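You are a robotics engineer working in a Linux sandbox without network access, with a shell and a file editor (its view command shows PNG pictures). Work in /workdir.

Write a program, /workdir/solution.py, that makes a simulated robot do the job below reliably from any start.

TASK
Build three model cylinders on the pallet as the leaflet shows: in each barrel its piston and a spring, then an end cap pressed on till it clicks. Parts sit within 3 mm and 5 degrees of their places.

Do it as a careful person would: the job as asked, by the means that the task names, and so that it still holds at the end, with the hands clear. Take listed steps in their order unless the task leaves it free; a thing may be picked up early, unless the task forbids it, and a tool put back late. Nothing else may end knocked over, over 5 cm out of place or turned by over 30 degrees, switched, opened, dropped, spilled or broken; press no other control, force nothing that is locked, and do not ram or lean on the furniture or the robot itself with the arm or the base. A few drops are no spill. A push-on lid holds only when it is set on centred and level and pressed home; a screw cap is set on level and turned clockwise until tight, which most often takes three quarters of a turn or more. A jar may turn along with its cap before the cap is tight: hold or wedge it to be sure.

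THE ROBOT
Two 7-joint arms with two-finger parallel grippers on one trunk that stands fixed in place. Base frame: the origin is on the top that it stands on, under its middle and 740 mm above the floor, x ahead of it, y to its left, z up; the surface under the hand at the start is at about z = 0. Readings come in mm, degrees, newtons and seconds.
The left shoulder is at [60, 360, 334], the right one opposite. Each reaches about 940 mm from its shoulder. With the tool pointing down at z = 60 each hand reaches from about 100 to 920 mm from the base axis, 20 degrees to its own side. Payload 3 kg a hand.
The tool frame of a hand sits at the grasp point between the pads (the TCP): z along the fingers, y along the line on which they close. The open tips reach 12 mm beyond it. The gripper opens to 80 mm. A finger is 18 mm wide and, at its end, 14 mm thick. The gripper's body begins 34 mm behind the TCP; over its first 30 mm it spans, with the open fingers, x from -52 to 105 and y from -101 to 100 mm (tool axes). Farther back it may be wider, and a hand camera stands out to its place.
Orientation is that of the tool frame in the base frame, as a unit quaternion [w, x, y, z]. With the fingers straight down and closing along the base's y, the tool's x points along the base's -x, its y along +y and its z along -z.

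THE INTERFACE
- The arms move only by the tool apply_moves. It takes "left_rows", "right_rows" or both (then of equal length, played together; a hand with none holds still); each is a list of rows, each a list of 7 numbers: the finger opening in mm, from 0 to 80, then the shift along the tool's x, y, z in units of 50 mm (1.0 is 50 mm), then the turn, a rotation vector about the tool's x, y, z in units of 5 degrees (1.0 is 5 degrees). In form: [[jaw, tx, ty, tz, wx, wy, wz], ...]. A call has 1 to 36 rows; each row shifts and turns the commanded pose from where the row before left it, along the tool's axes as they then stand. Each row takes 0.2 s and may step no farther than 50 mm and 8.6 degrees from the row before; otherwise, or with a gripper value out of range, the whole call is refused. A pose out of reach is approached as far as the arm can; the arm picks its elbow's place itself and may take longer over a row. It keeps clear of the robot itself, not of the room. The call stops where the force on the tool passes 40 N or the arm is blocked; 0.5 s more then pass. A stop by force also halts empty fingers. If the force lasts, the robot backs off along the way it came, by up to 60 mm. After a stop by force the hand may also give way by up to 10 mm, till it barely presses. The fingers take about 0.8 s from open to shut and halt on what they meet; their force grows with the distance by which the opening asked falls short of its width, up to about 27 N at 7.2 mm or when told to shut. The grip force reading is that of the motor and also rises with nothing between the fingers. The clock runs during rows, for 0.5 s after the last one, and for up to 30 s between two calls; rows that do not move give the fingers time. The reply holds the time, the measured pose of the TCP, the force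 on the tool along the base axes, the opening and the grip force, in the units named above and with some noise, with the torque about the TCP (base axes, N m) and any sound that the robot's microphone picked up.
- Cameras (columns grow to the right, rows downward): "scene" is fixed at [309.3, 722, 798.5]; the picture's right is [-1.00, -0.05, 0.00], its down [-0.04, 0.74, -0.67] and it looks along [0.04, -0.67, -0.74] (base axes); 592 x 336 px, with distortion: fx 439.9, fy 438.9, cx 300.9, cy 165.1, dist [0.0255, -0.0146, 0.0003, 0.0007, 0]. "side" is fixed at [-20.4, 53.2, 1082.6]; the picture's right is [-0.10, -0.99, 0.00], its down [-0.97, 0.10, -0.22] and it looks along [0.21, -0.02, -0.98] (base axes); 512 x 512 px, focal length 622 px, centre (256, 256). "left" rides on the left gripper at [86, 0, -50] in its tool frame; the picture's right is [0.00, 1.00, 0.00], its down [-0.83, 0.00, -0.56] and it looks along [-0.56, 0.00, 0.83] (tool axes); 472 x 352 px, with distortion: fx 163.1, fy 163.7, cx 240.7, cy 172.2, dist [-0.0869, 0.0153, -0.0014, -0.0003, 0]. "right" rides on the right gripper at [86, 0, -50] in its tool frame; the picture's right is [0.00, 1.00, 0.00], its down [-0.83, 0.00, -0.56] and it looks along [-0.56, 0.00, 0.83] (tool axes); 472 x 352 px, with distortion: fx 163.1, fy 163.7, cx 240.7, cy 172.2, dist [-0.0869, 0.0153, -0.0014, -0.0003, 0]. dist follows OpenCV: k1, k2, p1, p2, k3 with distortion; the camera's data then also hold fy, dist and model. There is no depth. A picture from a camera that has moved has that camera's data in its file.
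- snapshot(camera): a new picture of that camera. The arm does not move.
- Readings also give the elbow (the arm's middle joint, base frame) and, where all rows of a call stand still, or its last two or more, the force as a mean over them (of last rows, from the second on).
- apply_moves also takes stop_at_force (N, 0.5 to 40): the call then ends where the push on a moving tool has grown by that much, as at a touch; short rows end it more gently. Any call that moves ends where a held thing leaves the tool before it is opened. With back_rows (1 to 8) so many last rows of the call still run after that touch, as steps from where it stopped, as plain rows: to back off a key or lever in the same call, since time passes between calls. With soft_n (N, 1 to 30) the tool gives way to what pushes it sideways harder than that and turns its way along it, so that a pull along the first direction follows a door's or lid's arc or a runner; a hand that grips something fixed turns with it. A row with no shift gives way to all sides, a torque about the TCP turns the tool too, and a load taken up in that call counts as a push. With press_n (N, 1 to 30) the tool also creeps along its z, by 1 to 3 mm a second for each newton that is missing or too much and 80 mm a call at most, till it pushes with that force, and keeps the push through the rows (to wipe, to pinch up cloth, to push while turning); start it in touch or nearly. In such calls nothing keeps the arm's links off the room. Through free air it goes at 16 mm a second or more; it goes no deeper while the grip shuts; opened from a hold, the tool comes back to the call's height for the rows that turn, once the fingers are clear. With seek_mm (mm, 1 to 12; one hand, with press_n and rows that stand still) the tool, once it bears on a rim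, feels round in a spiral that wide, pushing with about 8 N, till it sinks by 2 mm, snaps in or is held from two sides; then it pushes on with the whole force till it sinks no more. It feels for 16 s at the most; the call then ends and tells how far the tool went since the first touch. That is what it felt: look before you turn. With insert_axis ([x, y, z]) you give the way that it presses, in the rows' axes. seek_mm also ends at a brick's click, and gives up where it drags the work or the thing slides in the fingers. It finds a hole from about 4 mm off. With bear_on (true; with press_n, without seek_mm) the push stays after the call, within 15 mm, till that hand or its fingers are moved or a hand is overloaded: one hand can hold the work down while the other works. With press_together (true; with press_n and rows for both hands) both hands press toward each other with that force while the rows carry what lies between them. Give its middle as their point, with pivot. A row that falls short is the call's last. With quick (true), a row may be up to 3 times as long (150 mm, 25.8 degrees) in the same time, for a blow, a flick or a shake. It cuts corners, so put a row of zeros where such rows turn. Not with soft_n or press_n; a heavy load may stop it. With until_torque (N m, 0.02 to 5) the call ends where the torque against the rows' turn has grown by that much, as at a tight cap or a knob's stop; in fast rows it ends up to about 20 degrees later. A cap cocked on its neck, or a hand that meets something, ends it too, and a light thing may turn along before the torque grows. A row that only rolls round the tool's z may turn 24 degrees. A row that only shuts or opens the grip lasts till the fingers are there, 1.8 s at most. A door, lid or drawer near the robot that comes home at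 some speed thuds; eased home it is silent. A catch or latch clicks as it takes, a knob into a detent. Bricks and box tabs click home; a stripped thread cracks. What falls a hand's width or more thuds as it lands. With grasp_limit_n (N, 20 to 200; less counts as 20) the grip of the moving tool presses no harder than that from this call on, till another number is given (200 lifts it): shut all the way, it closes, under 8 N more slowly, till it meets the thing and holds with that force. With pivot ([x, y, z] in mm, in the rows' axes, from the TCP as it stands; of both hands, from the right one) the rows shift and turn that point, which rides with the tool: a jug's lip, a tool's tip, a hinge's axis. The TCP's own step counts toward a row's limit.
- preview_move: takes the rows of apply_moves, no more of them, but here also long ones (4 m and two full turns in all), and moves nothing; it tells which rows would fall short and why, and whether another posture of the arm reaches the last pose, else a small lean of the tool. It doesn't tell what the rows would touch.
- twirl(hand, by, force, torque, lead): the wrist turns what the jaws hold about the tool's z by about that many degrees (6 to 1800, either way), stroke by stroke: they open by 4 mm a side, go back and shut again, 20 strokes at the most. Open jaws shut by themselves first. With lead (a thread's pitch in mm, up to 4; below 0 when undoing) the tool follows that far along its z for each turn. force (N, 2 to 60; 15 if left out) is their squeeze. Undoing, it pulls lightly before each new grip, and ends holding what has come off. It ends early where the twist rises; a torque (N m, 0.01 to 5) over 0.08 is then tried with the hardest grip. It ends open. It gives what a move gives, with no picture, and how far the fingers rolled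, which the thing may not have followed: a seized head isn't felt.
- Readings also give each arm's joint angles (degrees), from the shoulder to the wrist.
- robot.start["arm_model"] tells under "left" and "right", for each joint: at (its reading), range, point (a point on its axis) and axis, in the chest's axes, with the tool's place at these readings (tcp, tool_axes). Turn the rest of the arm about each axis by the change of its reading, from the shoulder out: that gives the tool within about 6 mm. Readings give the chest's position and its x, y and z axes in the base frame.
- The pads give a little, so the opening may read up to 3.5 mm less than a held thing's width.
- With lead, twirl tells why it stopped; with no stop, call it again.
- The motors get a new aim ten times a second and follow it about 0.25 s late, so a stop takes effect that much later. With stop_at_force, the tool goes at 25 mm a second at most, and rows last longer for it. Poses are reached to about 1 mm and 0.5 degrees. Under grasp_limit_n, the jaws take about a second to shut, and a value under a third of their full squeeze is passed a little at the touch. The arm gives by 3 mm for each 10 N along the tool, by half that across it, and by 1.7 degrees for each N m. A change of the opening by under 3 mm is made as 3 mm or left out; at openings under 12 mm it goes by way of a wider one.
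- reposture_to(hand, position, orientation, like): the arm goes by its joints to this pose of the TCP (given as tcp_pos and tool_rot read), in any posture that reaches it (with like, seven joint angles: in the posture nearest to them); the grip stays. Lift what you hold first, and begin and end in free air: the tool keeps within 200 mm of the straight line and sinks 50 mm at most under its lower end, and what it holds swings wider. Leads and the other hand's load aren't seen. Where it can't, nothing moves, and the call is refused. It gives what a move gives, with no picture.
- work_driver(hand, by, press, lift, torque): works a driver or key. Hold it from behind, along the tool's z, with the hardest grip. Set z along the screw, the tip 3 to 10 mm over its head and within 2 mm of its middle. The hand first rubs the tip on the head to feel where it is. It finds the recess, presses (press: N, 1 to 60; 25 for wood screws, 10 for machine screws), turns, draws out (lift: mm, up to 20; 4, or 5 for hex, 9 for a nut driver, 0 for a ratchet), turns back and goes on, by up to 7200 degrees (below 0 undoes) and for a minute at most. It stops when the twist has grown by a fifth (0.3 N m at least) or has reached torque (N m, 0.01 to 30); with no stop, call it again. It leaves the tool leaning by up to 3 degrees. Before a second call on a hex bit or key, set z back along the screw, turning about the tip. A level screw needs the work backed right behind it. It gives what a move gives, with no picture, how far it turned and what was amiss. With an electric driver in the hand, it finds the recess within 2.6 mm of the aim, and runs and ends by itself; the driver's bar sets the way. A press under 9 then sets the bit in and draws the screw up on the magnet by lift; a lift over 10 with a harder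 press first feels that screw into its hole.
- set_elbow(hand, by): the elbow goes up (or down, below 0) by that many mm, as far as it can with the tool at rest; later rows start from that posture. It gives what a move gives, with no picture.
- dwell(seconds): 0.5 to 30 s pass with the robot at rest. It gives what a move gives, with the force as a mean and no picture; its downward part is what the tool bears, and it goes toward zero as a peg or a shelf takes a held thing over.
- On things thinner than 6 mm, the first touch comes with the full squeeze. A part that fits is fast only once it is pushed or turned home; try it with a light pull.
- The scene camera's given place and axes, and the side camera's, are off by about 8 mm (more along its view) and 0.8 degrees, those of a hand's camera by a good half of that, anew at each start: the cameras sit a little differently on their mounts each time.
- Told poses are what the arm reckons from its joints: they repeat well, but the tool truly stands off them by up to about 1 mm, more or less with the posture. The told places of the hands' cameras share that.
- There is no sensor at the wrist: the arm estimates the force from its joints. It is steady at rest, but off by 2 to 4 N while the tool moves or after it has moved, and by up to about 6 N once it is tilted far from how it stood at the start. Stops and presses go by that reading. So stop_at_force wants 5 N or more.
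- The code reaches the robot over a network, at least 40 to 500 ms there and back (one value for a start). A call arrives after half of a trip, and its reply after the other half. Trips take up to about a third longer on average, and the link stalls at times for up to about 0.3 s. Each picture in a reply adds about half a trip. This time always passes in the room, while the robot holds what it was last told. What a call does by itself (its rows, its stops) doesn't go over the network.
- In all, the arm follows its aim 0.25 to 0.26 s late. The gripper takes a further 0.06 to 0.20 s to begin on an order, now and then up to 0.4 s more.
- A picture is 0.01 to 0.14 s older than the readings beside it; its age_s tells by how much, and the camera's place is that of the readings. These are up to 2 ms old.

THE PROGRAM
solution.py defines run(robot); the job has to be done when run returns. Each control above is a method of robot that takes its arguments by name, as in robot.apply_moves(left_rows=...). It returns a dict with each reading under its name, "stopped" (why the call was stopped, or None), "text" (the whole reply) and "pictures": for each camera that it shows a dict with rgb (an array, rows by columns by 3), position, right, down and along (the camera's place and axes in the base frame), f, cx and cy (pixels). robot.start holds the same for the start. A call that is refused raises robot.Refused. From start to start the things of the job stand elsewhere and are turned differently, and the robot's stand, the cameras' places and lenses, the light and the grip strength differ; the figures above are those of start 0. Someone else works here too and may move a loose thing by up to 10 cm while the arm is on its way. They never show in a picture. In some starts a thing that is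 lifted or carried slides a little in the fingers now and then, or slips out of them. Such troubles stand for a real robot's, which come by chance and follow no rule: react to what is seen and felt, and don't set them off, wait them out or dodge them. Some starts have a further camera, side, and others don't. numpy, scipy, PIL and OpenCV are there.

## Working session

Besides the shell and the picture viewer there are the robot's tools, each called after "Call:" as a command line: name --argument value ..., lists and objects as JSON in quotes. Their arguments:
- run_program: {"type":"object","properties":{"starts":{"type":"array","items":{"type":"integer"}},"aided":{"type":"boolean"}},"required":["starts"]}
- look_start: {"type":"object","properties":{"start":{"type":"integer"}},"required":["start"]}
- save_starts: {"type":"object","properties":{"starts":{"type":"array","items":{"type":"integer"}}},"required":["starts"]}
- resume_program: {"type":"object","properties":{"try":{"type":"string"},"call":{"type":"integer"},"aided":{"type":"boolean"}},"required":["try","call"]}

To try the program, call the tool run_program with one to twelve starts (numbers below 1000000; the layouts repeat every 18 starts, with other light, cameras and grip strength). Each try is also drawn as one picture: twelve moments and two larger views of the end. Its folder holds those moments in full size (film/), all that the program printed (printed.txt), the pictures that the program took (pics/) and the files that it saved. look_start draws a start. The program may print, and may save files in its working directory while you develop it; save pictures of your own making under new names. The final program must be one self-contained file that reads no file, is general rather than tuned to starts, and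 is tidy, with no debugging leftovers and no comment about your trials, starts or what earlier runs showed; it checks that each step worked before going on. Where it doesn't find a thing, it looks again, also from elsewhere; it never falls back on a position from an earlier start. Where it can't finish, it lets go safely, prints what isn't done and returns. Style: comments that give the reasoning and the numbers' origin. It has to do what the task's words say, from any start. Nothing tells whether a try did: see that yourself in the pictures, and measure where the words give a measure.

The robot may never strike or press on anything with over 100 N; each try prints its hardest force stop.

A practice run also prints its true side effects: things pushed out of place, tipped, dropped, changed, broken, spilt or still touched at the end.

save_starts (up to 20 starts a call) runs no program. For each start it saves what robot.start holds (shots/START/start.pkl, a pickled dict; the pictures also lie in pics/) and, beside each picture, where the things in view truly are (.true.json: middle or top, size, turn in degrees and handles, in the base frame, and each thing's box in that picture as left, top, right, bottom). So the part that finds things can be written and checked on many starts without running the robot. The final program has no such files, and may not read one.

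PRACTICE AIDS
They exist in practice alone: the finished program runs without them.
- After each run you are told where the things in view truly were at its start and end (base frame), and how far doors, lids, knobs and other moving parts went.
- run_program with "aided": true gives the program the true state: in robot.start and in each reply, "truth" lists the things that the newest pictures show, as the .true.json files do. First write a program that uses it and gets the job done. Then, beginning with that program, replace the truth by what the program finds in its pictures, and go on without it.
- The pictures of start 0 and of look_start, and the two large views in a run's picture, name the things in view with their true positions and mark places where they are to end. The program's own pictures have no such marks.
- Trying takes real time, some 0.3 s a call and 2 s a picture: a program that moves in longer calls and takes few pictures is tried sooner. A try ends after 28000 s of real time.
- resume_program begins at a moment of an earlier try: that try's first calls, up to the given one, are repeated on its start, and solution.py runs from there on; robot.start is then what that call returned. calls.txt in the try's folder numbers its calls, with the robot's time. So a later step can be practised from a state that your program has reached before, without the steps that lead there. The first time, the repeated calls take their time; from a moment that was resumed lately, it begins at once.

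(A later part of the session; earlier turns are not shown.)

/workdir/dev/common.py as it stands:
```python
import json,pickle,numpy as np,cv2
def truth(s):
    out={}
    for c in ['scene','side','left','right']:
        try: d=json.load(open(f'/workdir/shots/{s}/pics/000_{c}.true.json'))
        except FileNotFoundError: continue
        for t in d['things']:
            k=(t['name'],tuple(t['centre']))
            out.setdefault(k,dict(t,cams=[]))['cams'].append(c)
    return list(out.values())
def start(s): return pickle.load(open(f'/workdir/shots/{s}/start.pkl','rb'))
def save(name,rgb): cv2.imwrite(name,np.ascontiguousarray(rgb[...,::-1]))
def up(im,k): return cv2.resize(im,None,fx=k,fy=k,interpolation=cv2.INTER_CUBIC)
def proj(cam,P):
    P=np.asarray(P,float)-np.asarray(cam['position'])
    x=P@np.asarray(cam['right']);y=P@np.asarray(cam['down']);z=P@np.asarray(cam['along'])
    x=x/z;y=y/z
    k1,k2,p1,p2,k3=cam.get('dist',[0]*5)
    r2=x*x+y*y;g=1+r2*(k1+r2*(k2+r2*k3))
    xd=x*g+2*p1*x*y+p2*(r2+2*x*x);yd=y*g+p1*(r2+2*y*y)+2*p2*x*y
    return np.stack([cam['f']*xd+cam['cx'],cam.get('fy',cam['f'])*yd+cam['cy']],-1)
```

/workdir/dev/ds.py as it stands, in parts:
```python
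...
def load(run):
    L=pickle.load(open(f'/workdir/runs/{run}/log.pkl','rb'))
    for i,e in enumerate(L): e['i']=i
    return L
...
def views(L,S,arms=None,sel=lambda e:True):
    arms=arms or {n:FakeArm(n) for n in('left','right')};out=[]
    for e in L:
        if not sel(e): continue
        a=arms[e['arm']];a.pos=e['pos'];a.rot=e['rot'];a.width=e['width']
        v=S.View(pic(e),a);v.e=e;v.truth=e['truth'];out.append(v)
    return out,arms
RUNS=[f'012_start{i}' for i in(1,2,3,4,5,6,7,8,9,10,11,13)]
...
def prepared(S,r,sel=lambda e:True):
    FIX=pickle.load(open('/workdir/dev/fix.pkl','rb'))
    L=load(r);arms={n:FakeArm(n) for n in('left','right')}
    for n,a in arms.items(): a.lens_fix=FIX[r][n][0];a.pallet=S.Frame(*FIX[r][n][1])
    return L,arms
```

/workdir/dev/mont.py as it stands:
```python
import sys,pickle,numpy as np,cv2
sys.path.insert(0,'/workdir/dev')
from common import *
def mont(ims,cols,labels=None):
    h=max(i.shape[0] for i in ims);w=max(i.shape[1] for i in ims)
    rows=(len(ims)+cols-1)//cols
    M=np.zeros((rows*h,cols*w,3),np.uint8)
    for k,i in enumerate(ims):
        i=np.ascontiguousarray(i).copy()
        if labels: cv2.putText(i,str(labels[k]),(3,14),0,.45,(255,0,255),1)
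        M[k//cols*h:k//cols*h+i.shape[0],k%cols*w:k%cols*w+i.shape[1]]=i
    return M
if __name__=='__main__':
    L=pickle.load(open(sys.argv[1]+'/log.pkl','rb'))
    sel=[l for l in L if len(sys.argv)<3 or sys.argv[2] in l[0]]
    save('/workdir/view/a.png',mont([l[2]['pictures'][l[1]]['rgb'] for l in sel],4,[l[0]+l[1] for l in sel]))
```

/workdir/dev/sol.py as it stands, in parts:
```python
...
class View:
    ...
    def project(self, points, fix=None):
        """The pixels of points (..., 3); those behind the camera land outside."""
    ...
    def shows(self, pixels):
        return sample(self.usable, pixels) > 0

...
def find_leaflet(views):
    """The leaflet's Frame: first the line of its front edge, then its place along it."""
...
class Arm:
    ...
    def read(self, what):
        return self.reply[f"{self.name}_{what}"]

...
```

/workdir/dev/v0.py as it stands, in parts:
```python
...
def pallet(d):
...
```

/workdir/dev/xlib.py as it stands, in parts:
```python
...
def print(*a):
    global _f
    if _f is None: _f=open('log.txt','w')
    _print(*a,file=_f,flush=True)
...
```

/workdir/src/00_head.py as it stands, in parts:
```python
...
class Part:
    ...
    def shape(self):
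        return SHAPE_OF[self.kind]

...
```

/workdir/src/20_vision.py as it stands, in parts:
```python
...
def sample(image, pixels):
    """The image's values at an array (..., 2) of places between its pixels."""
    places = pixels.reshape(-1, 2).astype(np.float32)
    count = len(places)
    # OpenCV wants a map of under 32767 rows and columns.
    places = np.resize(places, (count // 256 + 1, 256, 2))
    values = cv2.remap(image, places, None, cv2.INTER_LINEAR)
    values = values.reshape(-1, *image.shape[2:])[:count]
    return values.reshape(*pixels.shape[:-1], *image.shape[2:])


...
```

```bash
cd /workdir && cat src/50_job.py src/90_log.py; cat dev/build.py dev/ds.py dev/t_find.py dev/L
```

```text
# --------------------------------------------------------------------------
# The job
# --------------------------------------------------------------------------

Grasp = namedtuple("Grasp", "arm pose jaw")

TOUCH = 7.0         # N; the force reading wanders by up to 4 N
SPARE = 7.0         # room between each open pad and the part
PITCHES = (0, 8, -8, 15, -15, 22, -22, 29, -29, 36, 42, 48, 53)


class Trouble(Exception):
    """Something that trying again won't mend."""


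class Job:

    def __init__(self, robot):
        self.robot = robot
        self.arms = [Arm(robot, "left"), Arm(robot, "right")]
        self.room = Room(self.arms)

    # ---- getting about

    def ready_pose(self, arm):
        """High over the arm's own side, well above the leaflet."""
        return Pose(flat(arm.shoulder) + [380, 0, 370], 0.0, 0.0)

    def park(self, arm):
        """Stand the arm up over its own foot, out of the other's way."""
        if not arm.parked:
            high = Pose(flat(arm.shoulder) + [230, 50 * arm.side, 720], 12.0 * arm.side, -30.0)
            arm.parked = arm.follow([self.room.risen(arm.pose, 150),
                                     self.room.risen(arm.pose, 370),
                                     self.ready_pose(arm), high], step=48)

    def use(self, arm):
        for other in self.arms:
            if other is not arm:
                self.park(other)
        if arm.parked:
            arm.follow([self.ready_pose(arm)], step=48)

    def travel(self, arm, goal):
        self.use(arm)
        path = self.room.route(arm, goal)
        return path is not None and arm.follow(path)

    # ---- the first look

    def sweep(self, arm):
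        """Six pictures of the arm's half of the table, from over the leaflet's height."""
        self.use(arm)
        views = []
        for x, y, yaw in ((385, 420, 0), (290, 440, 15), (260, 230, -30),
                          (385, 220, 0), (385, 20, -10), (220, 50, -25)):
            pose = aimed((x, y * arm.side, 300), yaw * arm.side, 15)
            arm.follow([self.room.risen(arm.pose, pose.pos[2]), pose])
            views.append(arm.look())
        return views

    def calibrate(self, arm, pallet):
        """Picture the pallet from several sides to learn how the camera sits."""
        top = pallet.origin + PALLET_TOP * UP
        views = []
        for yaw, pitch, back, height in ((0, 0, 60, 150), (-60, 0, 50, 130),
                                         (-35, 28, 15, 160), (0, 30, 10, 170),
                                         (60, 0, 50, 130), (35, -10, 60, 130),
                                         (0, 0, 40, 110)):
            yaw = yaw * arm.side + arm.azimuth(top) * 0.7
            camera = top + turn_by(UP * yaw) @ [-back, 0, height]
            if self.travel(arm, aimed(camera, yaw, pitch)):
                views.append(arm.look())
        arm.lens_fix, arm.pallet = fit_camera(views, pallet)

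    def survey(self):
        for arm in self.arms:
            arm.follow([arm.pose.at_height(max(370, arm.pos[2]))])
        views = [view for arm in self.arms for view in self.sweep(arm)]
        pallet, leaflet = find_pallet(views), find_leaflet(views)
        self.room.fixtures = np.vstack([pallet_balls(pallet), leaflet_balls(leaflet)])
        self.room.loose = find_parts(views, self.room)
        for arm in reversed(self.arms):
            self.calibrate(arm, pallet)
        self.room.loose = find_parts(views, self.room)

    # ---- choosing how to take and to put

    def grasp_pose(self, part, yaw, pitch):
        """The fingertips end as high over the foot as they do at pitch 0.

        A pitched finger's lowest corner lies ahead of the TCP, so the TCP
        keeps back to bring that corner to the part's middle.
        """
        ahead = 11 * np.sin(np.radians(pitch)) ** 2 * np.sign(pitch)
        height = part.shape.grip - 12 + tip_depth(pitch)
        return Pose(part.foot + turn_by(UP * yaw) @ [ahead, 0, height], yaw, pitch)

    def options(self, arm, poses, jaw, obstacles, held=None):
        """(cost, pose) for those poses that the hand fits into, cheapest first."""
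        rated = []
        for pose, cost in poses:
            room = min(clearance(pose.backed(by), jaw, obstacles, held) for by in (0, 25, 70))
            if room >= CLEAR:
                twist = abs(pose.yaw - arm.azimuth(pose.pos) * 0.7)
                rated.append((cost + (ROOMY - room) / 8 + twist / 150, pose))
        rated.sort(key=lambda entry: entry[0])
        found = []
        for cost, pose in rated:
            strain = max(self.room.strain(arm, pose.backed(by)) for by in (0, 70))
            if strain < 1:
                found.append((cost + strain, pose))
            if len(found) == 6:
                break
        return sorted(found, key=lambda entry: entry[0])

    def grasps(self, part, arms, pitches):
        """(cost, Grasp) for the ways to take the part, cheapest first."""
        obstacles, jaw = self.room.obstacles(but=[part]), part.shape.width + 2 * SPARE
        found = []
        for arm, pitch in product(arms, pitches):
            offered = sum(grasp.arm is arm for _, grasp in found)
            if arm.radius(part.foot) < 850 and offered < 12:
                poses = [(self.grasp_pose(part, yaw, pitch), abs(pitch) / 40)
                         for turn in range(0, 360, 10)
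                         for yaw in arm.windings(turn, part.foot)]
                effort = arm.radius(part.foot) / 600 + 0.3 * arm.parked
                found += [(cost + effort, Grasp(arm, pose, jaw))
                          for cost, pose in self.options(arm, poses, jaw, obstacles)]
        return sorted(found, key=lambda entry: entry[0])

    def confirmed(self, grasps):
        """The first of the grasps that the robot's own check passes."""
        for _, grasp in grasps[:12]:
            self.use(grasp.arm)
            grasp.arm.jaw = grasp.jaw
            path = self.room.route(grasp.arm, grasp.pose.backed(70))
            if path is not None and grasp.arm.allows(path + [grasp.pose]):
                return grasp
        return None

    def seat(self, arm, site, shape):
        """Where the foot of this shape belongs at the site."""
        return arm.pallet.place([*site.offset, SEAT[shape]])

    def insertions(self, arm, site, shape):
        """(cost, pose) for putting a part of this shape in, fingers straight down."""
        foot = self.seat(arm, site, shape)
        # A spring is let go above its seat, when the tips are at the rim.
        pos = flat(foot) + UP * max(foot[2] + shape.grip, 92 if shape is not BARREL else 0)
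        poses = [(Pose(pos, yaw, 0.0), 0) for turn in range(0, 360, 15)
                 for yaw in arm.windings(turn + arm.pallet.yaw, pos)]
        return self.options(arm, poses, shape.width + 10, self.room.obstacles(but=site.parts))

    def overhead(self, arm, point, pose, heights):
        """Bring the camera straight above the point, turned as at `pose`.

        From there a wrong idea of heights doesn't shift what is measured.
        """
        for height in heights:
            above = aimed(flat(point), pose.yaw, pose.pitch).at_height(height)
            path = self.room.route(arm, above)
            if path is not None and self.room.strain(arm, above) < 1 and arm.allows(path):
                return arm.follow(path)
        return self.travel(arm, pose.backed(90))

    # ---- taking

    def track(self, part, views):
        """Update the part from the views; how far it was off, or None if gone."""
        seen = sight_part(views, part)
        if seen is None:
            self.room.loose.remove(part)
            return None
        shift = seen.foot - part.foot
        part.foot, part.axis = seen.foot, seen.axis
        return shift

    def pick(self, part, grasp):
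        """Take the part; False if it wasn't where or as it was thought to be."""
        arm, pose, arm.jaw = grasp
        views = []
        # The tips stop 8 mm over the part for a last look before they go round it.
        over = (part.hull()[:, 2].max() + 8 - pose.pos[2] + tip_depth(pose.pitch))
        over /= np.cos(np.radians(pose.pitch))
        for stage in ("above", "near", "round"):
            if stage == "above":
                arrived = self.overhead(arm, part.foot, pose, (75, 110, 150, 190))
            elif stage == "near":
                arrived = (self.travel(arm, pose.backed(70))
                           and arm.follow([pose.backed(over)], step=20))
            else:
                arrived = arm.slide([pose.pos - arm.pos], 3, stop_at_force=TOUCH)
            views.append(arm.look())
            shift = self.track(part, views)
            if shift is None or np.linalg.norm(shift) > (4 if stage == "above" else 2.5) or not arrived:
                return False
            pose = pose.shifted(flat(shift))
        arm.take(part)
        arm.open_to(0)
        if not arm.holds():
            arm.held = None
            arm.open_to(grasp.jaw)
            return False
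        self.room.loose.remove(part)
        arm.held = sight_held(arm.look(), arm.held)
        return True

    def dropped(self, arm):
        """True if the part has left the hand; it will have to be searched for."""
        if arm.holds():
            return False
        self.last_lost = arm.carried().foot
        arm.held = None
        self.robot.dwell(seconds=2)
        note("EVENT dropped at", self.last_lost, [(t["name"], t["centre"], t["tilt"]) for t in arm.look().truth if np.linalg.norm(flat(t["centre"] - self.last_lost)) < 100])
        return True

    # ---- putting

    def release(self, arm):
        part = arm.carried()
        arm.open_to(part.shape.width + 10)
        arm.held = None
        arm.follow([arm.pose.backed(60)], step=20)
        return part

    def put_down(self, arm, site):
        """Stand the held part on a free spot from where it can be built in."""
        held, start = arm.held, arm.pose
        obstacles = self.room.obstacles()
        spots = lattice((140, -420, 0), (320, 0, 0), (0, 840, 0), spacing=20)
        spots = spots[np.linalg.norm(spots - flat(start.pos), axis=1).argsort()]
        builders = [other for other in self.arms if self.insertions(other, site, held.shape)]
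        pitch = np.degrees(np.arctan2(held.axis[0], -held.axis[2]))
        for spot in spots:
            gaps = np.linalg.norm(obstacles[:, :2] - spot[:2], axis=1) - obstacles[:, 3]
            if gaps.min() < 60 or not any(370 < b.radius(spot) < 700 for b in builders):
                continue
            poses = [(arm.placing(spot, yaw, pitch), 0) for turn in range(0, 360, 20)
                     for yaw in arm.windings(turn, spot)]
            puts = self.options(arm, poses, held.shape.width + 10, obstacles, held)
            if not puts or not self.grasps(Part(held.kind, spot), builders, (0,)):
                continue
            pose = puts[0][1]
            path = self.room.route(arm, pose.shifted(40 * UP))
            if path is None or not arm.allows(path + [pose]):
                continue
            arm.follow(path + [pose.shifted(14 * UP)])
            if not self.dropped(arm):
                arm.slide([-16 * UP], 2, stop_at_force=TOUCH)
                self.release(arm)
                self.room.loose.append(Part(held.kind, spot))
            return
        raise Trouble(f"no free spot for the {held.kind}")

    def insert(self, arm, site):
        """Put the held part in at the site; True if it is seen to sit there."""
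        shape = arm.held.shape
        pose = self.insertions(arm, site, shape)[0][1]
        seat = self.seat(arm, site, shape)
        for _ in range(4):
            self.overhead(arm, seat, pose, (150, 190))
            if self.dropped(arm):
                return False
            view = arm.look()
            seat = flat(sight_site(view, site, seat)) + SEAT[shape] * UP
            arm.held = sight_held(view, arm.held)
            # The foot waits 8 mm over the highest thing that it could meet.
            entry = max([PALLET_TOP] + [part.hull()[:, 2].max() for part in site.parts])
            hover = arm.placing(flat(seat) + (entry + 8) * UP, pose.yaw, 0.0)
            arm.follow([hover.at_height(max(arm.pos[2], hover.pos[2])), hover], step=25)
            if self.dropped(arm):
                return False
            arm.held = sight_held(arm.look(), arm.held)
            hover = arm.placing(flat(seat) + (entry + 6) * UP, pose.yaw, 0.0)
            arm.line_up(hover.pos)
            if self.dropped(arm):
                return False
            if self.lower(arm, seat):
                break
            arm.slide([(hover.pos[2] + 10 - arm.pos[2]) * UP], 10)
            if self.dropped(arm):
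                return False
        else:
            self.put_down(arm, site)
            return False
        part = Part(self.release(arm).kind, seat)
        site.parts.append(part)
        self.overhead(arm, seat, pose, (110, 150))
        return sight_seated(arm.look(), site)

    def lower(self, arm, seat):
        """Lower the held part to its seat; False if it stops short."""
        shape = arm.held.shape
        # The fingertips must stay over the barrel's rim.
        floor = seat[2] - 2
        if shape in (PISTON, SPRING):
            rim = SEAT[BARREL] + 32
            floor = max(floor, arm.carried().foot[2] - (arm.pos[2] - 12 - rim - 1))
        drop = arm.carried().foot[2] - floor
        arm.slide([-drop * UP], 2, stop_at_force=TOUCH)
        short = arm.carried().foot[2] - max(floor, seat[2])
        note("lower", shape.name, "short", short, arm.reply["stopped"])
        if shape is not CAP:
            return short < 3
        if short > 8:
            return False
        arm.play([[arm.jaw, 0, 0, 0, 0, 0, 0]] * 8, press_n=25)
        note("press", arm.carried().foot, arm.read("force"), "snap" in arm.reply["text"])
        return "snap" in arm.reply["text"]

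    # ---- one step, and all of them

    def search(self):
        views = [view for arm in self.arms for view in self.sweep(arm)]
        self.room.loose = find_parts(views, self.room)

    def install(self, site, kind):
        for _ in range(10):
            parts = [part for part in self.room.loose if part.kind == kind and part.standing]
            if not parts:
                self.search()
                parts = [part for part in self.room.loose if part.kind == kind and part.standing]
                if not parts:
                    return False
            builders = [arm for arm in self.arms if self.insertions(arm, site, SHAPE_OF[kind])]
            for arms, pitches in ((builders, (0,)), (self.arms, PITCHES)):
                offers = [(self.grasps(part, arms, pitches), part) for part in parts]
                offers = sorted((offer for offer in offers if offer[0]),
                                key=lambda offer: offer[0][0][0])
                grasp = None
                for grasps, part in offers:
                    grasp = self.confirmed(grasps)
                    if grasp:
                        break
                if grasp:
                    break
            else:
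                return False
            note("grasp", kind, part.foot, grasp.arm.name, grasp.pose.yaw, grasp.pose.pitch, len(pitches))
            if not self.pick(part, grasp):
                continue
            if grasp.pose.pitch != 0 or grasp.arm not in builders:
                self.put_down(grasp.arm, site)
            elif self.insert(grasp.arm, site):
                return True
        return False

    def build(self):
        self.survey()
        for layer in range(4):
            for site in self.room.sites:
                if len(site.parts) == layer and not self.install(site, site.kinds[layer]):
                    print("Could not put in the", site.kinds[layer])

    def finish(self):
        for arm in self.arms:
            self.park(arm)


def run(robot):
    job = Job(robot)
    job.build()
    job.finish()
# ---- practice only: logging
import pickle, sys, time, traceback
np.set_printoptions(suppress=True, precision=1, linewidth=200)
LOG = []; _F = []; ARMS = []; NCALL = [0]; TRUTH = {}
def note(*a):
    if not _F: _F.append(open('log.txt', 'w'))
    print(f'[{NCALL[0]}]', *[round(x, 2) if isinstance(x, float) else x for x in a], file=_F[0], flush=True)
class Spy:
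    def __init__(s, robot): s._r = robot; s.start = robot.start; s.Refused = robot.Refused; s.truth = robot.start.get('truth')
    def __getattr__(s, name):
        f = getattr(s._r, name)
        def call(**kw):
            r = f(**kw); NCALL[0] += 1
            if name == 'snapshot': s.truth = r.get('truth')
            if name == 'preview_move':
                if 'fall short' in r['text']: note('  preview', r['text'][:150])
            elif name != 'snapshot':
                h = 'left' if 'left_rows' in kw else 'right'
                heard = [l for l in r['text'].split('\n') if l.startswith('heard')]
                note('  ', name[:5], h[0], len(kw.get(h + '_rows', [])), r[h + '_tcp_pos'], 'F', r[h + '_force'], 'w', r[h + '_grip_width'], 'q', [int(q) for q in r[h + '_joint angles']], 't', r['time'], (r['stopped'] or '')[:110], heard or '')
                if heard and 'snap' not in heard[0] or r['stopped'] and 'as much as was asked' not in r['stopped']: note('EVENT', r['stopped'], heard)
            return r
        return call
_look = Arm.look
def look(arm):
    v = _look(arm); v.truth = arm.robot.truth
    f = sys._getframe(1)
    tag = f.f_code.co_name + ':' + str(f.f_locals.get('stage', '')) + str(f.f_lineno)
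    pic = dict(v.picture); pic['rgb'] = cv2.imencode('.png', np.ascontiguousarray(pic['rgb'][..., ::-1]))[1]
    held = arm.held and (arm.held.kind, arm.held.foot, arm.held.axis)
    part = f.f_locals.get('part'); site = f.f_locals.get('site')
    LOG.append(dict(tag=tag, call=NCALL[0], arm=arm.name, pic=pic, pos=arm.pos, rot=arm.rot, width=arm.read('grip_width'), truth=v.truth, held=held, fix=arm.lens_fix.copy(),
                    part=part and (part.kind, part.foot.copy(), part.axis.copy()), site=site and (site.offset, [(p.kind, p.foot.copy()) for p in site.parts])))
    v.index = len(LOG) - 1
    note('   look', v.index, tag)
    return v
Arm.look = look
_run = run
def run(robot):
    t = time.time()
    try: _run(Spy(robot))
    except Exception:
        note(traceback.format_exc()); print(traceback.format_exc()[-600:])
    finally:
        pickle.dump(LOG, open('log.pkl', 'wb')); note('real', time.time() - t, 'cpu', time.process_time())
import sys,glob
parts=sorted(f for f in glob.glob('/workdir/src/*.py') if not f.split('/')[-1].startswith('9'))
src=''.join(open(f).read() for f in parts)
open('/workdir/dev/sol.py','w').write(src)
for extra in sys.argv[1:]:
    if extra!='-': src+='\n'+open(f'/workdir/src/{extra}.py').read()
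if sys.argv[1:]: open('/workdir/solution.py','w').write(src.rstrip()+'\n')
import sys,pickle,numpy as np,cv2
sys.path.insert(0,'/workdir/dev')
from common import *
from mont import mont
def load(run):
    L=pickle.load(open(f'/workdir/runs/{run}/log.pkl','rb'))
    for i,e in enumerate(L): e['i']=i
    return L
def rgb(e):
    r=e['pic']['rgb']
    return r if r.ndim==3 else cv2.imdecode(r,1)[...,::-1].copy()
def pic(e): return dict(e['pic'],rgb=rgb(e))
if __name__=='__main__':
    L=load(sys.argv[1]);sel=sys.argv[2]
    if sel[0].isdigit():
        idx=[]
        for s in sel.split(','):
            a=s.split('-');idx+=list(range(int(a[0]),int(a[-1])+1))
        S=[L[i] for i in idx]
    else: S=[e for e in L if sel in e['tag']]
    k=float(sys.argv[4]) if len(sys.argv)>4 else 1
    save('/workdir/view/a.png',mont([up(rgb(e),k) for e in S[:16]],int(sys.argv[3]) if len(sys.argv)>3 else 4,[f"{e['i']} {e['tag']} {e['arm'][0]}" for e in S]))
class FakeArm:
    def __init__(s,name): s.name=name;s.lens_fix=np.zeros(6);s.side=1 if name=='left' else -1
    def read(s,w): return s.width
def views(L,S,arms=None,sel=lambda e:True):
    arms=arms or {n:FakeArm(n) for n in('left','right')};out=[]
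    for e in L:
        if not sel(e): continue
        a=arms[e['arm']];a.pos=e['pos'];a.rot=e['rot'];a.width=e['width']
        v=S.View(pic(e),a);v.e=e;v.truth=e['truth'];out.append(v)
    return out,arms
RUNS=[f'012_start{i}' for i in(1,2,3,4,5,6,7,8,9,10,11,13)]
np.set_printoptions(suppress=True,precision=2,linewidth=200)
def thing(L,name): return [t for e in L for t in e['truth'] if name in t['name']][0]
def draw(v,strokes,k=3,box=None,col=(255,0,255),im=None):
    if im is None: im=up(np.clip(v.rgb,0,255).astype(np.uint8),k)
    for p in v.project(strokes[:,0]):
        c=tuple(((p+.5)*k-.5).round().astype(int).tolist());cv2.circle(im,c,1 if k>2 else 0,col if v.shows(p[None])[0] else (0,255,255),-1)
    return im
NAMES = {'red cylinder barrel': 'red barrel', 'black cylinder barrel': 'black barrel', 'silver cylinder barrel': 'silver barrel', 'brass rod piston': 'brass piston', 'nylon rod piston': 'nylon piston', 'return spring': 'spring', 'cylinder end cap': 'cap'}
def true_parts(S,truth):
    out=[]
    for t in truth:
        if t['name'] in NAMES:
            p=S.Part(NAMES[t['name']],np.zeros(3));p.foot=np.array(t['centre'],float);p.foot[2]=t['foot_top_z'][0];p.t=t
            if not any(np.linalg.norm(p.foot-q.foot)<3 and p.kind==q.kind for q in out): out.append(p)
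    return out
def prepared(S,r,sel=lambda e:True):
    FIX=pickle.load(open('/workdir/dev/fix.pkl','rb'))
    L=load(r);arms={n:FakeArm(n) for n in('left','right')}
    for n,a in arms.items(): a.lens_fix=FIX[r][n][0];a.pallet=S.Frame(*FIX[r][n][1])
    return L,arms
from ds import *
import sol as S,time,collections
idf=S.identify;M=[]
def identify(*a): r=idf(*a);M.append(r);return r
S.identify=identify
for r in (sys.argv[1:] or RUNS):
    L,arms=prepared(S,r);V,_=views(L[:12],S,arms)
    for a in arms.values(): a.shoulder=np.array([60,360*a.side,334.])
    room=S.Room(list(arms.values()));room.furnish(arms['left'].pallet,S.find_leaflet(V));t=time.time();M.clear()
    F=S.find_parts(V,room);T=true_parts(S,[t for e in L[:12] for t in e['truth']])
    err=[min([np.linalg.norm(p.foot-q.foot) for q in T if q.kind==p.kind]) for p in F]
    false=[(round(m,2),p.kind,p.foot[:2].round().tolist()) for m,p in M if p and min(np.linalg.norm(p.foot-q.foot) for q in T)>22]
    print(r,len(F),'maxerr',round(max(err),1),'min merit',[(round(p.merit,2),p.kind) for p in F[-2:]],'false',sorted(false)[-1:],len(M),round(time.time()-t,1))
#!/bin/bash
# L rundir from to [width]
awk -F'[][]' -v a=$2 -v b=$3 '$2>=a && $2<=b' /workdir/runs/$1/log.txt | grep -v " look " | sed 's/stopped in row/STOP/; s/ (left hand)//; s/ (right hand)//; s/the force on the tool changed by as much as was asked.*/touch/; s/ hand would fall short//; s/   apply//; s/, / /g' | cut -c1-${4:-150}
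```

```bash
cd /workdir && python3 - <<'E'
p='src/20_vision.py';s=open(p).read()
s=s.replace("return values.reshape(*pixels.shape[:-1], *image.shape[2:])","return values.reshape(pixels.shape[:-1] + image.shape[2:])")
open(p,'w').write(s)
E
python3 dev/build.py; cd dev; python3 t_find.py
```

```text
012_start1 12 maxerr 1.0 min merit [(np.float64(0.73), 'silver barrel'), (np.float64(0.64), 'brass piston')] false [(np.float64(0.43), 'nylon piston', [264.0, 171.0])] 179 16.6
012_start2 12 maxerr 1.2 min merit [(np.float64(0.68), 'nylon piston'), (np.float64(0.64), 'brass piston')] false [(np.float64(0.42), 'nylon piston', [268.0, -64.0])] 215 18.4
012_start3 12 maxerr 1.2 min merit [(np.float64(0.73), 'nylon piston'), (np.float64(0.68), 'brass piston')] false [(np.float64(0.44), 'nylon piston', [311.0, -63.0])] 216 11.6
012_start4 12 maxerr 1.0 min merit [(np.float64(0.74), 'silver barrel'), (np.float64(0.73), 'nylon piston')] false [(np.float64(0.41), 'nylon piston', [323.0, -63.0])] 203 14.2
012_start5 12 maxerr 1.0 min merit [(np.float64(0.78), 'brass piston'), (np.float64(0.61), 'nylon piston')] false [(np.float64(0.5), 'nylon piston', [268.0, -63.0])] 213 15.8
012_start6 12 maxerr 1.2 min merit [(np.float64(0.76), 'brass piston'), (np.float64(0.74), 'nylon piston')] false [(np.float64(0.41), 'nylon piston', [208.0, 74.0])] 216 10.8
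012_start7 12 maxerr 1.3 min merit [(np.float64(0.71), 'nylon piston'), (np.float64(0.66), 'brass piston')] false [(np.float64(0.44), 'nylon piston', [251.0, -65.0])] 214 9.4
012_start8 12 maxerr 1.1 min merit [(np.float64(0.77), 'silver barrel'), (np.float64(0.7), 'nylon piston')] false [(np.float64(0.46), 'nylon piston', [301.0, -63.0])] 210 12.0
012_start9 12 maxerr 1.3 min merit [(np.float64(0.67), 'spring'), (np.float64(0.55), 'nylon piston')] false [(np.float64(0.37), 'spring', [-55.0, -5.0])] 189 14.7
012_start10 12 maxerr 1.2 min merit [(np.float64(0.72), 'spring'), (np.float64(0.68), 'nylon piston')] false [(np.float64(0.46), 'spring', [162.0, -607.0])] 239 14.4
012_start11 12 maxerr 1.5 min merit [(np.float64(0.8), 'nylon piston'), (np.float64(0.71), 'brass piston')] false [(np.float64(0.38), 'spring', [-48.0, 5.0])] 200 9.3
012_start13 12 maxerr 1.0 min merit [(np.float64(0.76), 'silver barrel'), (np.float64(0.63), 'nylon piston')] false [(np.float64(0.38), 'spring', [-55.0, -6.0])] 208 9.7
```

```bash
cd /workdir/dev && cat > t_crop.py <<'E'
from ds import *
import sol as S
# t_crop run x y z
r=sys.argv[1];P=np.array(list(map(float,sys.argv[2:5])))
L,arms=prepared(S,r);V,_=views(L[:12],S,arms)
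ims=[]
for v in V:
    p=v.project(P)
    if v.shows(p):
        ims.append(up(cv2.getRectSubPix(v.rgb,(70,70),tuple(map(float,p))).clip(0,255).astype(np.uint8),4))
save('/workdir/view/a.png',mont(ims,4,[str(i) for i in range(len(ims))]))
print([(t['name'],t['centre']) for t in L[0]['truth']+L[7]['truth'] if 'nylon' in t['name'] or 'pallet' in t['name']])
E
python3 t_crop.py 012_start5 268 -63 10
```

```text
[('nylon rod piston', [393.0, -82.0, 22.0]), ('nylon rod piston', [393.0, -82.0, 22.0])]
```

View /workdir/view/a.png

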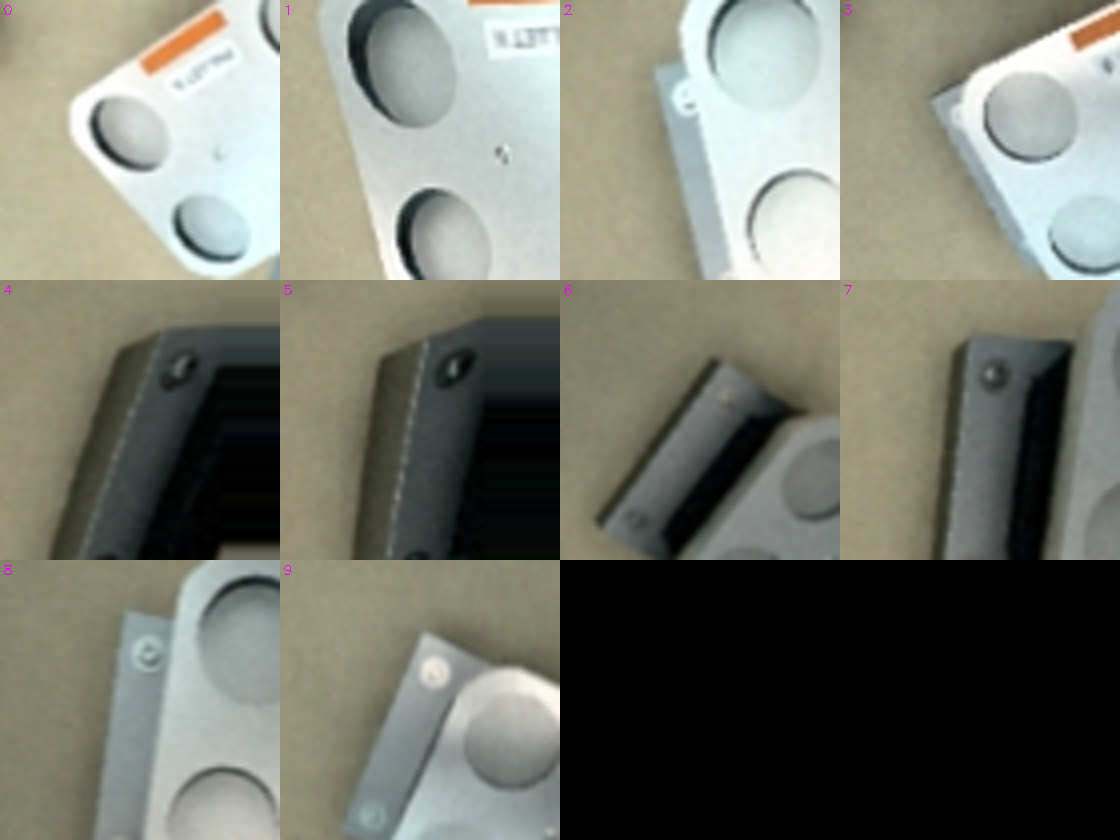

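```bash
cd /workdir/dev && cat common.py mont.py plan_test.py t_top.py; ls ../shots/0 ../shots/0/pics; python3 - <<'E'
import json,glob
import numpy as np
for s in range(18):
    T={}
    for f in glob.glob(f'/workdir/shots/{s}/pics/*.true.json'):
        d=json.load(open(f))
        for t in (d['things'] if isinstance(d,dict) and 'things' in d else d):
            T[(t['name'],tuple(t.get('centre',t.get('top',[]))))]=t
    print(s,[(k[0][:10],k[1],v.get('yaw',v.get('turn'))) for k,v in T.items() if 'leaf' in k[0] or 'pallet' in k[0] or 'instr' in k[0]])
E
```

```text
import json,pickle,numpy as np,cv2
def truth(s):
    out={}
    for c in ['scene','side','left','right']:
        try: d=json.load(open(f'/workdir/shots/{s}/pics/000_{c}.true.json'))
        except FileNotFoundError: continue
        for t in d['things']:
            k=(t['name'],tuple(t['centre']))
            out.setdefault(k,dict(t,cams=[]))['cams'].append(c)
    return list(out.values())
def start(s): return pickle.load(open(f'/workdir/shots/{s}/start.pkl','rb'))
def save(name,rgb): cv2.imwrite(name,np.ascontiguousarray(rgb[...,::-1]))
def up(im,k): return cv2.resize(im,None,fx=k,fy=k,interpolation=cv2.INTER_CUBIC)
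def proj(cam,P):
    P=np.asarray(P,float)-np.asarray(cam['position'])
    x=P@np.asarray(cam['right']);y=P@np.asarray(cam['down']);z=P@np.asarray(cam['along'])
    x=x/z;y=y/z
    k1,k2,p1,p2,k3=cam.get('dist',[0]*5)
    r2=x*x+y*y;g=1+r2*(k1+r2*(k2+r2*k3))
    xd=x*g+2*p1*x*y+p2*(r2+2*x*x);yd=y*g+p1*(r2+2*y*y)+2*p2*x*y
    return np.stack([cam['f']*xd+cam['cx'],cam.get('fy',cam['f'])*yd+cam['cy']],-1)
import sys,pickle,numpy as np,cv2
sys.path.insert(0,'/workdir/dev')
from common import *
def mont(ims,cols,labels=None):
    h=max(i.shape[0] for i in ims);w=max(i.shape[1] for i in ims)
    rows=(len(ims)+cols-1)//cols
    M=np.zeros((rows*h,cols*w,3),np.uint8)
    for k,i in enumerate(ims):
        i=np.ascontiguousarray(i).copy()
        if labels: cv2.putText(i,str(labels[k]),(3,14),0,.45,(255,0,255),1)
        M[k//cols*h:k//cols*h+i.shape[0],k%cols*w:k%cols*w+i.shape[1]]=i
    return M
if __name__=='__main__':
    L=pickle.load(open(sys.argv[1]+'/log.pkl','rb'))
    sel=[l for l in L if len(sys.argv)<3 or sys.argv[2] in l[0]]
    save('/workdir/view/a.png',mont([l[2]['pictures'][l[1]]['rgb'] for l in sel],4,[l[0]+l[1] for l in sel]))
import sys,time;sys.path.insert(0,'/workdir');sys.path.insert(0,'/workdir/dev')
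from common import truth,start
import solution as S
from solution import *
S.note=lambda *a:None
PAL={0:(290,30),1:(290,30),2:(290,30),6:(240,80),7:(290,30),13:(290,30),16:(290,-20)}
for s in map(int,sys.argv[1:]):
    class R: start=start(s)
    class V: truth=truth(s)
    j=Job(R)
    try: pal=find_pallet([V])
    except IndexError:
        if s not in (0,6): print(s,'no pallet');continue
        pal=Frame(np.array([*PAL[s],0.]),0.)
    j.room.fixtures=np.vstack([pallet_balls(pal),leaflet_balls(find_leaflet([V]))]);j.room.loose=find_parts([V],j.room)
    for a in j.arms: a.pallet=pal
    t=time.time();out=[]
    for layer in range(4):
        for site in j.room.sites:
            kind=site.kinds[layer];B=[a for a in j.arms if j.insertions(a,site,SHAPE_OF[kind])]
            for arms,pit in((B,(0,)),(j.arms,PITCHES)):
                o=[(j.grasps(p,arms,pit),p) for p in j.room.loose if p.kind==kind];o=sorted([x for x in o if x[0]],key=lambda x:x[0][0][0])
                if o: break
            if not o: out.append('NONE '+kind);continue
            g=o[0][0][0][1];p=o[0][1];j.room.loose.remove(p);site.parts.append(Part(kind,j.seat(j.arms[0],site,p.shape)))
            out.append(f"{''.join(b.name[0] for b in B)}:{g.arm.name[0]}{g.pose.yaw:.0f}"+(f'/{g.pose.pitch}RELAY{p.foot[:2]}' if len(pit)>1 else ''))
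    print(s,' '.join(out),round(time.time()-t,1))
from ds import *
import sol as S,time,collections
R=collections.defaultdict(list)
for r in (sys.argv[1:] or RUNS):
    if r.endswith('t6'): continue
    L,arms=prepared(S,r)
    for e in L:
        if not e['site'] or e['tag'][-3:]=='825' or 'insert' not in e['tag']: continue
        v=views([e],S,arms)[0][0];off,parts=e['site'];pal=v.arm.pallet;c=pal.place([*off,0])
        if np.linalg.norm((v.eye-c)[:2])>10: continue
        kinds=[k for o,k in S.PLAN if o==off][0];n=len(parts)
        if n==0: R['pocket'].append(S.sight_pocket(v,pal,S.Site(off,kinds))-c)
        else:
            b=S.Part(kinds[0],c+47*S.UP);b=S.sight_part([v],b) if n<4 else b
            if b is None: print('no barrel',r,e['i']);continue
            if n<4: R['barrel-truth'].append(b.foot-min(true_parts(S,e['truth']),key=lambda p:np.linalg.norm(p.foot-b.foot)).foot)
            c=S.flat(b.foot)
        for k in(n-1,n):
            if 0<=k<4 and e['tag'][-3:]=='841':
                sh=S.SHAPE_OF[kinds[k]];S.shows_top(v,S.Part(kinds[k],c+S.SEAT[sh]*S.UP));R[kinds[k]+(' present' if k<n else ' absent')].append([S.shows_top.score])
for k,a in sorted(R.items()):
    a=np.array(a);print(k,len(a),np.percentile(a,[0,10,50,90,100],axis=0).T.round(2).tolist())
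../shots/0:
pics
start.pkl

../shots/0/pics:
000_left.json
000_left.png
000_left.true.json
000_right.json
000_right.png
000_right.true.json
000_scene.json
000_scene.png
000_scene.true.json
000_side.json
000_side.png
000_side.true.json
0 [('leaflet', (593.0, 108.0, 133.0), -93.0)]
1 [('leaflet', (560.0, 45.0, 133.0), -92.0)]
2 [('leaflet', (602.0, 85.0, 133.0), -102.0)]
3 [('leaflet', (598.0, 93.0, 133.0), -85.0), ('build pall', (290.0, 30.0, 30.0), -90.0)]
4 [('leaflet', (573.0, 51.0, 133.0), -92.0), ('build pall', (290.0, 30.0, 30.0), -90.0)]
5 [('leaflet', (550.0, 11.0, 133.0), -90.0), ('build pall', (290.0, 30.0, 30.0), -90.0)]
6 [('leaflet', (542.0, 34.0, 133.0), -82.0)]
7 [('leaflet', (606.0, -29.0, 133.0), -75.0)]
8 [('leaflet', (593.0, -20.0, 133.0), -105.0), ('build pall', (290.0, 30.0, 30.0), -90.0)]
9 [('leaflet', (585.0, 120.0, 133.0), -98.0), ('build pall', (290.0, 130.0, 30.0), -90.0)]
10 [('leaflet', (580.0, 5.0, 133.0), -86.0)]
11 [('leaflet', (589.0, 89.0, 133.0), -96.0), ('build pall', (290.0, 130.0, 30.0), -90.0)]
12 [('leaflet', (580.0, 40.0, 133.0), -96.0)]
13 [('leaflet', (576.0, -82.0, 133.0), -88.0)]
14 [('leaflet', (576.0, 203.0, 133.0), -86.0), ('build pall', (290.0, 130.0, 30.0), -90.0)]
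15 [('leaflet', (588.0, -62.0, 133.0), -86.0)]
16 [('leaflet', (553.0, -150.0, 133.0), -91.0), ('build pall', (290.0, -20.0, 30.0), -90.0)]
17 [('leaflet', (589.0, 160.0, 133.0), -89.0)]
```

```bash
cd /workdir/dev && python3 - <<'E'
from ds import *
import sol as S
for r in RUNS:
    L,arms=prepared(S,r);V,_=views(L[:12],S,arms)
    f=S.find_leaflet(V);print(r,f.origin,round(f.yaw,1),'pallet',arms['left'].pallet.origin,round(arms['left'].pallet.yaw,1))
E
cat ../runs/012_start6/printed.txt | head; grep -h EVENT ../runs/012_start*/log.txt | cut -c1-260 | head -40
```

```text
012_start1 [462.51  47.93   0.  ] -2.0 pallet [239.57  79.75   0.  ] -0.2
012_start2 [508.08 106.57   0.  ] -12.0 pallet [290.18  30.21   0.  ] 0.1
012_start3 [501.41  83.74   0.  ] 4.5 pallet [290.14  29.61   0.  ] -0.1
012_start4 [475.98  54.92   0.  ] -2.0 pallet [290.19  30.49   0.  ] -0.0
012_start5 [452.  12.   0.] -1.0 pallet [290.04  29.37   0.  ] -0.1
012_start6 [445.26  20.82   0.  ] 7.5 pallet [239.98 -20.05   0.  ] -0.1
012_start7 [512.98 -52.16   0.  ] 15.0 pallet [290.19  29.47   0.  ] 0.1
012_start8 [500.55   5.8    0.  ] -15.0 pallet [289.84  29.7    0.  ] 0.2
012_start9 [488.59 134.3    0.  ] -8.0 pallet [290.61 129.82   0.  ] 0.0
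012_start10 [484.24  -0.99   0.  ] 3.5 pallet [290.    30.19   0.  ] -0.1
012_start11 [492.35  98.46   0.  ] -5.0 pallet [289.73 129.78   0.  ] 0.2
012_start13 [480.2  -85.97   0.  ] 1.5 pallet [290.04 -20.05   0.  ] -0.1
Could not put in the brass piston
[126] EVENT slid silver barrel [1.5 0.9 0. ] tilt 0 [123.0, 155.0]
[184] EVENT slid nylon piston [-1.1  1.2  0.3] tilt 0 [87.0, 131.0]
[254] EVENT slid spring [-0.8  1.4 -0. ] tilt 0 [103.0, 120.0]
[203] EVENT slid brass piston [0.2 0.7 1.8] tilt 0 [86.0, 131.0]
[115] EVENT moved silver barrel [ 352. -450.    0.] [434.0, -444.0, 16.0] tcp [ 355.4 -451.1   53.3]
[119] EVENT moved silver barrel [ 434. -444.    0.] [449.0, -443.0, 16.0] tcp [ 519.6 -458.6   76. ]
[432] EVENT slid spring [-1.3 -1.3 -0.7] tilt 1 [132.0, 149.0]
[499] EVENT slid cap [ 1.4 -0.4 -1.9] tilt 0 [136.0, 149.0]
[167] EVENT moved nylon piston [94. 50.  0.] [79.0, 123.0, 22.0] tcp [102.1  57.   75.1]
[182] EVENT stopped in row 8 (left hand): the held thing left the tool; the commanded pose is now the measured one ['heard: thud']
[184] EVENT dropped at [379.4 -84.7 107. ] [('silver cylinder barrel', [319.0, -23.0, 63.0], 0), ('brass rod piston', [446.0, -89.0, 9.0], 102)]
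[224] EVENT slid spring [-0.2  0.2  0.4] tilt 3 [133.0, 151.0]
[226] EVENT slid spring [ 0.2 -0.2 -0.4] tilt 2 [103.0, 121.0]
[67] EVENT moved red barrel [170. 167.   0.] [244.0, 199.0, 16.0] tcp [170.4 167.9  51.7]
[165] EVENT slid brass piston [ 1.  -0.6 -8.4] tilt 1 [115.0, 160.0]
[176] EVENT slid brass piston [  0.9  -0.1 -13.7] tilt 1 [129.0, 174.0]
[182] EVENT stopped in row 3 (left hand): the force on the tool passed its limit at 45 N (the readings are from after the stop); the commanded pose is now the measured one []
[219] EVENT slid brass piston [-0.   0.4  0.5] tilt 2 [87.0, 131.0]
[227] EVENT slid brass piston [ 0.7 -0.2 -5.5] tilt 2 [112.0, 157.0]
[229] EVENT slid brass piston [-0.1  0.3  0.1] tilt 2 [86.0, 131.0]
[252] EVENT slid brass piston [-0.2 -0.1  1.9] tilt 1 [86.0, 130.0]
[364] EVENT slid brass piston [ 0.4 -0.5  2.6] tilt 2 [84.0, 129.0]
[369] EVENT slid brass piston [ 0.3  0.6 -1. ] tilt 2 [106.0, 151.0]
[371] EVENT slid brass piston [-0.6 -0.1  0.1] tilt 3 [85.0, 131.0]
[376] EVENT slid brass piston [ 0.3 -0.2  0.2] tilt 3 [105.0, 151.0]
[378] EVENT slid brass piston [ 0.2  0.  -0.1] tilt 3 [86.0, 132.0]
[408] EVENT slid brass piston [ 1.2 -0.1  0.2] tilt 2 [107.0, 151.0]
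[410] EVENT slid brass piston [ 0.3  0.5 -0.2] tilt 2 [86.0, 131.0]
[419] EVENT slid brass piston [-0.7 -0.1  0. ] tilt 2 [107.0, 151.0]
[421] EVENT slid brass piston [ 0.5 -0.9  0.8] tilt 2 [86.0, 131.0]
[429] EVENT slid brass piston [-0.   0.1 -1. ] tilt 2 [107.0, 152.0]
[431] EVENT slid brass piston [0.1 0.5 0.2] tilt 2 [86.0, 131.0]
[464] EVENT slid brass piston [0.9 0.5 1.4] tilt 1 [86.0, 130.0]
[484] EVENT slid brass piston [ 0.1 -0.1 -1. ] tilt 2 [108.0, 153.0]
[486] EVENT slid brass piston [-0.4 -0.6 -0.6] tilt 2 [86.0, 131.0]
[507] EVENT stopped in row 3 (left hand): the held thing left the tool; the commanded pose is now the measured one []
[509] EVENT dropped at [367.2  10.3 103.6] [('return spring', [362.0, 92.0, 9.0], 0), ('brass rod piston', [350.0, -30.0, 9.0], 102)]
[532] EVENT slid brass piston [ 0.6 -0.4  1.8] tilt 0 [105.0, 150.0]
[149] EVENT stopped in row 8 (left hand): the held thing left the tool; the commanded pose is now the measured one ['heard: thud']
[151] EVENT dropped at [278.6 -38.9 107.8] [('black cylinder barrel', [261.0, -23.0, 63.0], 0), ('silver cylinder barrel', [319.0, -23.0, 63.0], 0), ('brass rod piston', [251.0, -69.0, 36.0], 0), ('build pallet', [290.0, 30.0, 30.0], 0)]
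```

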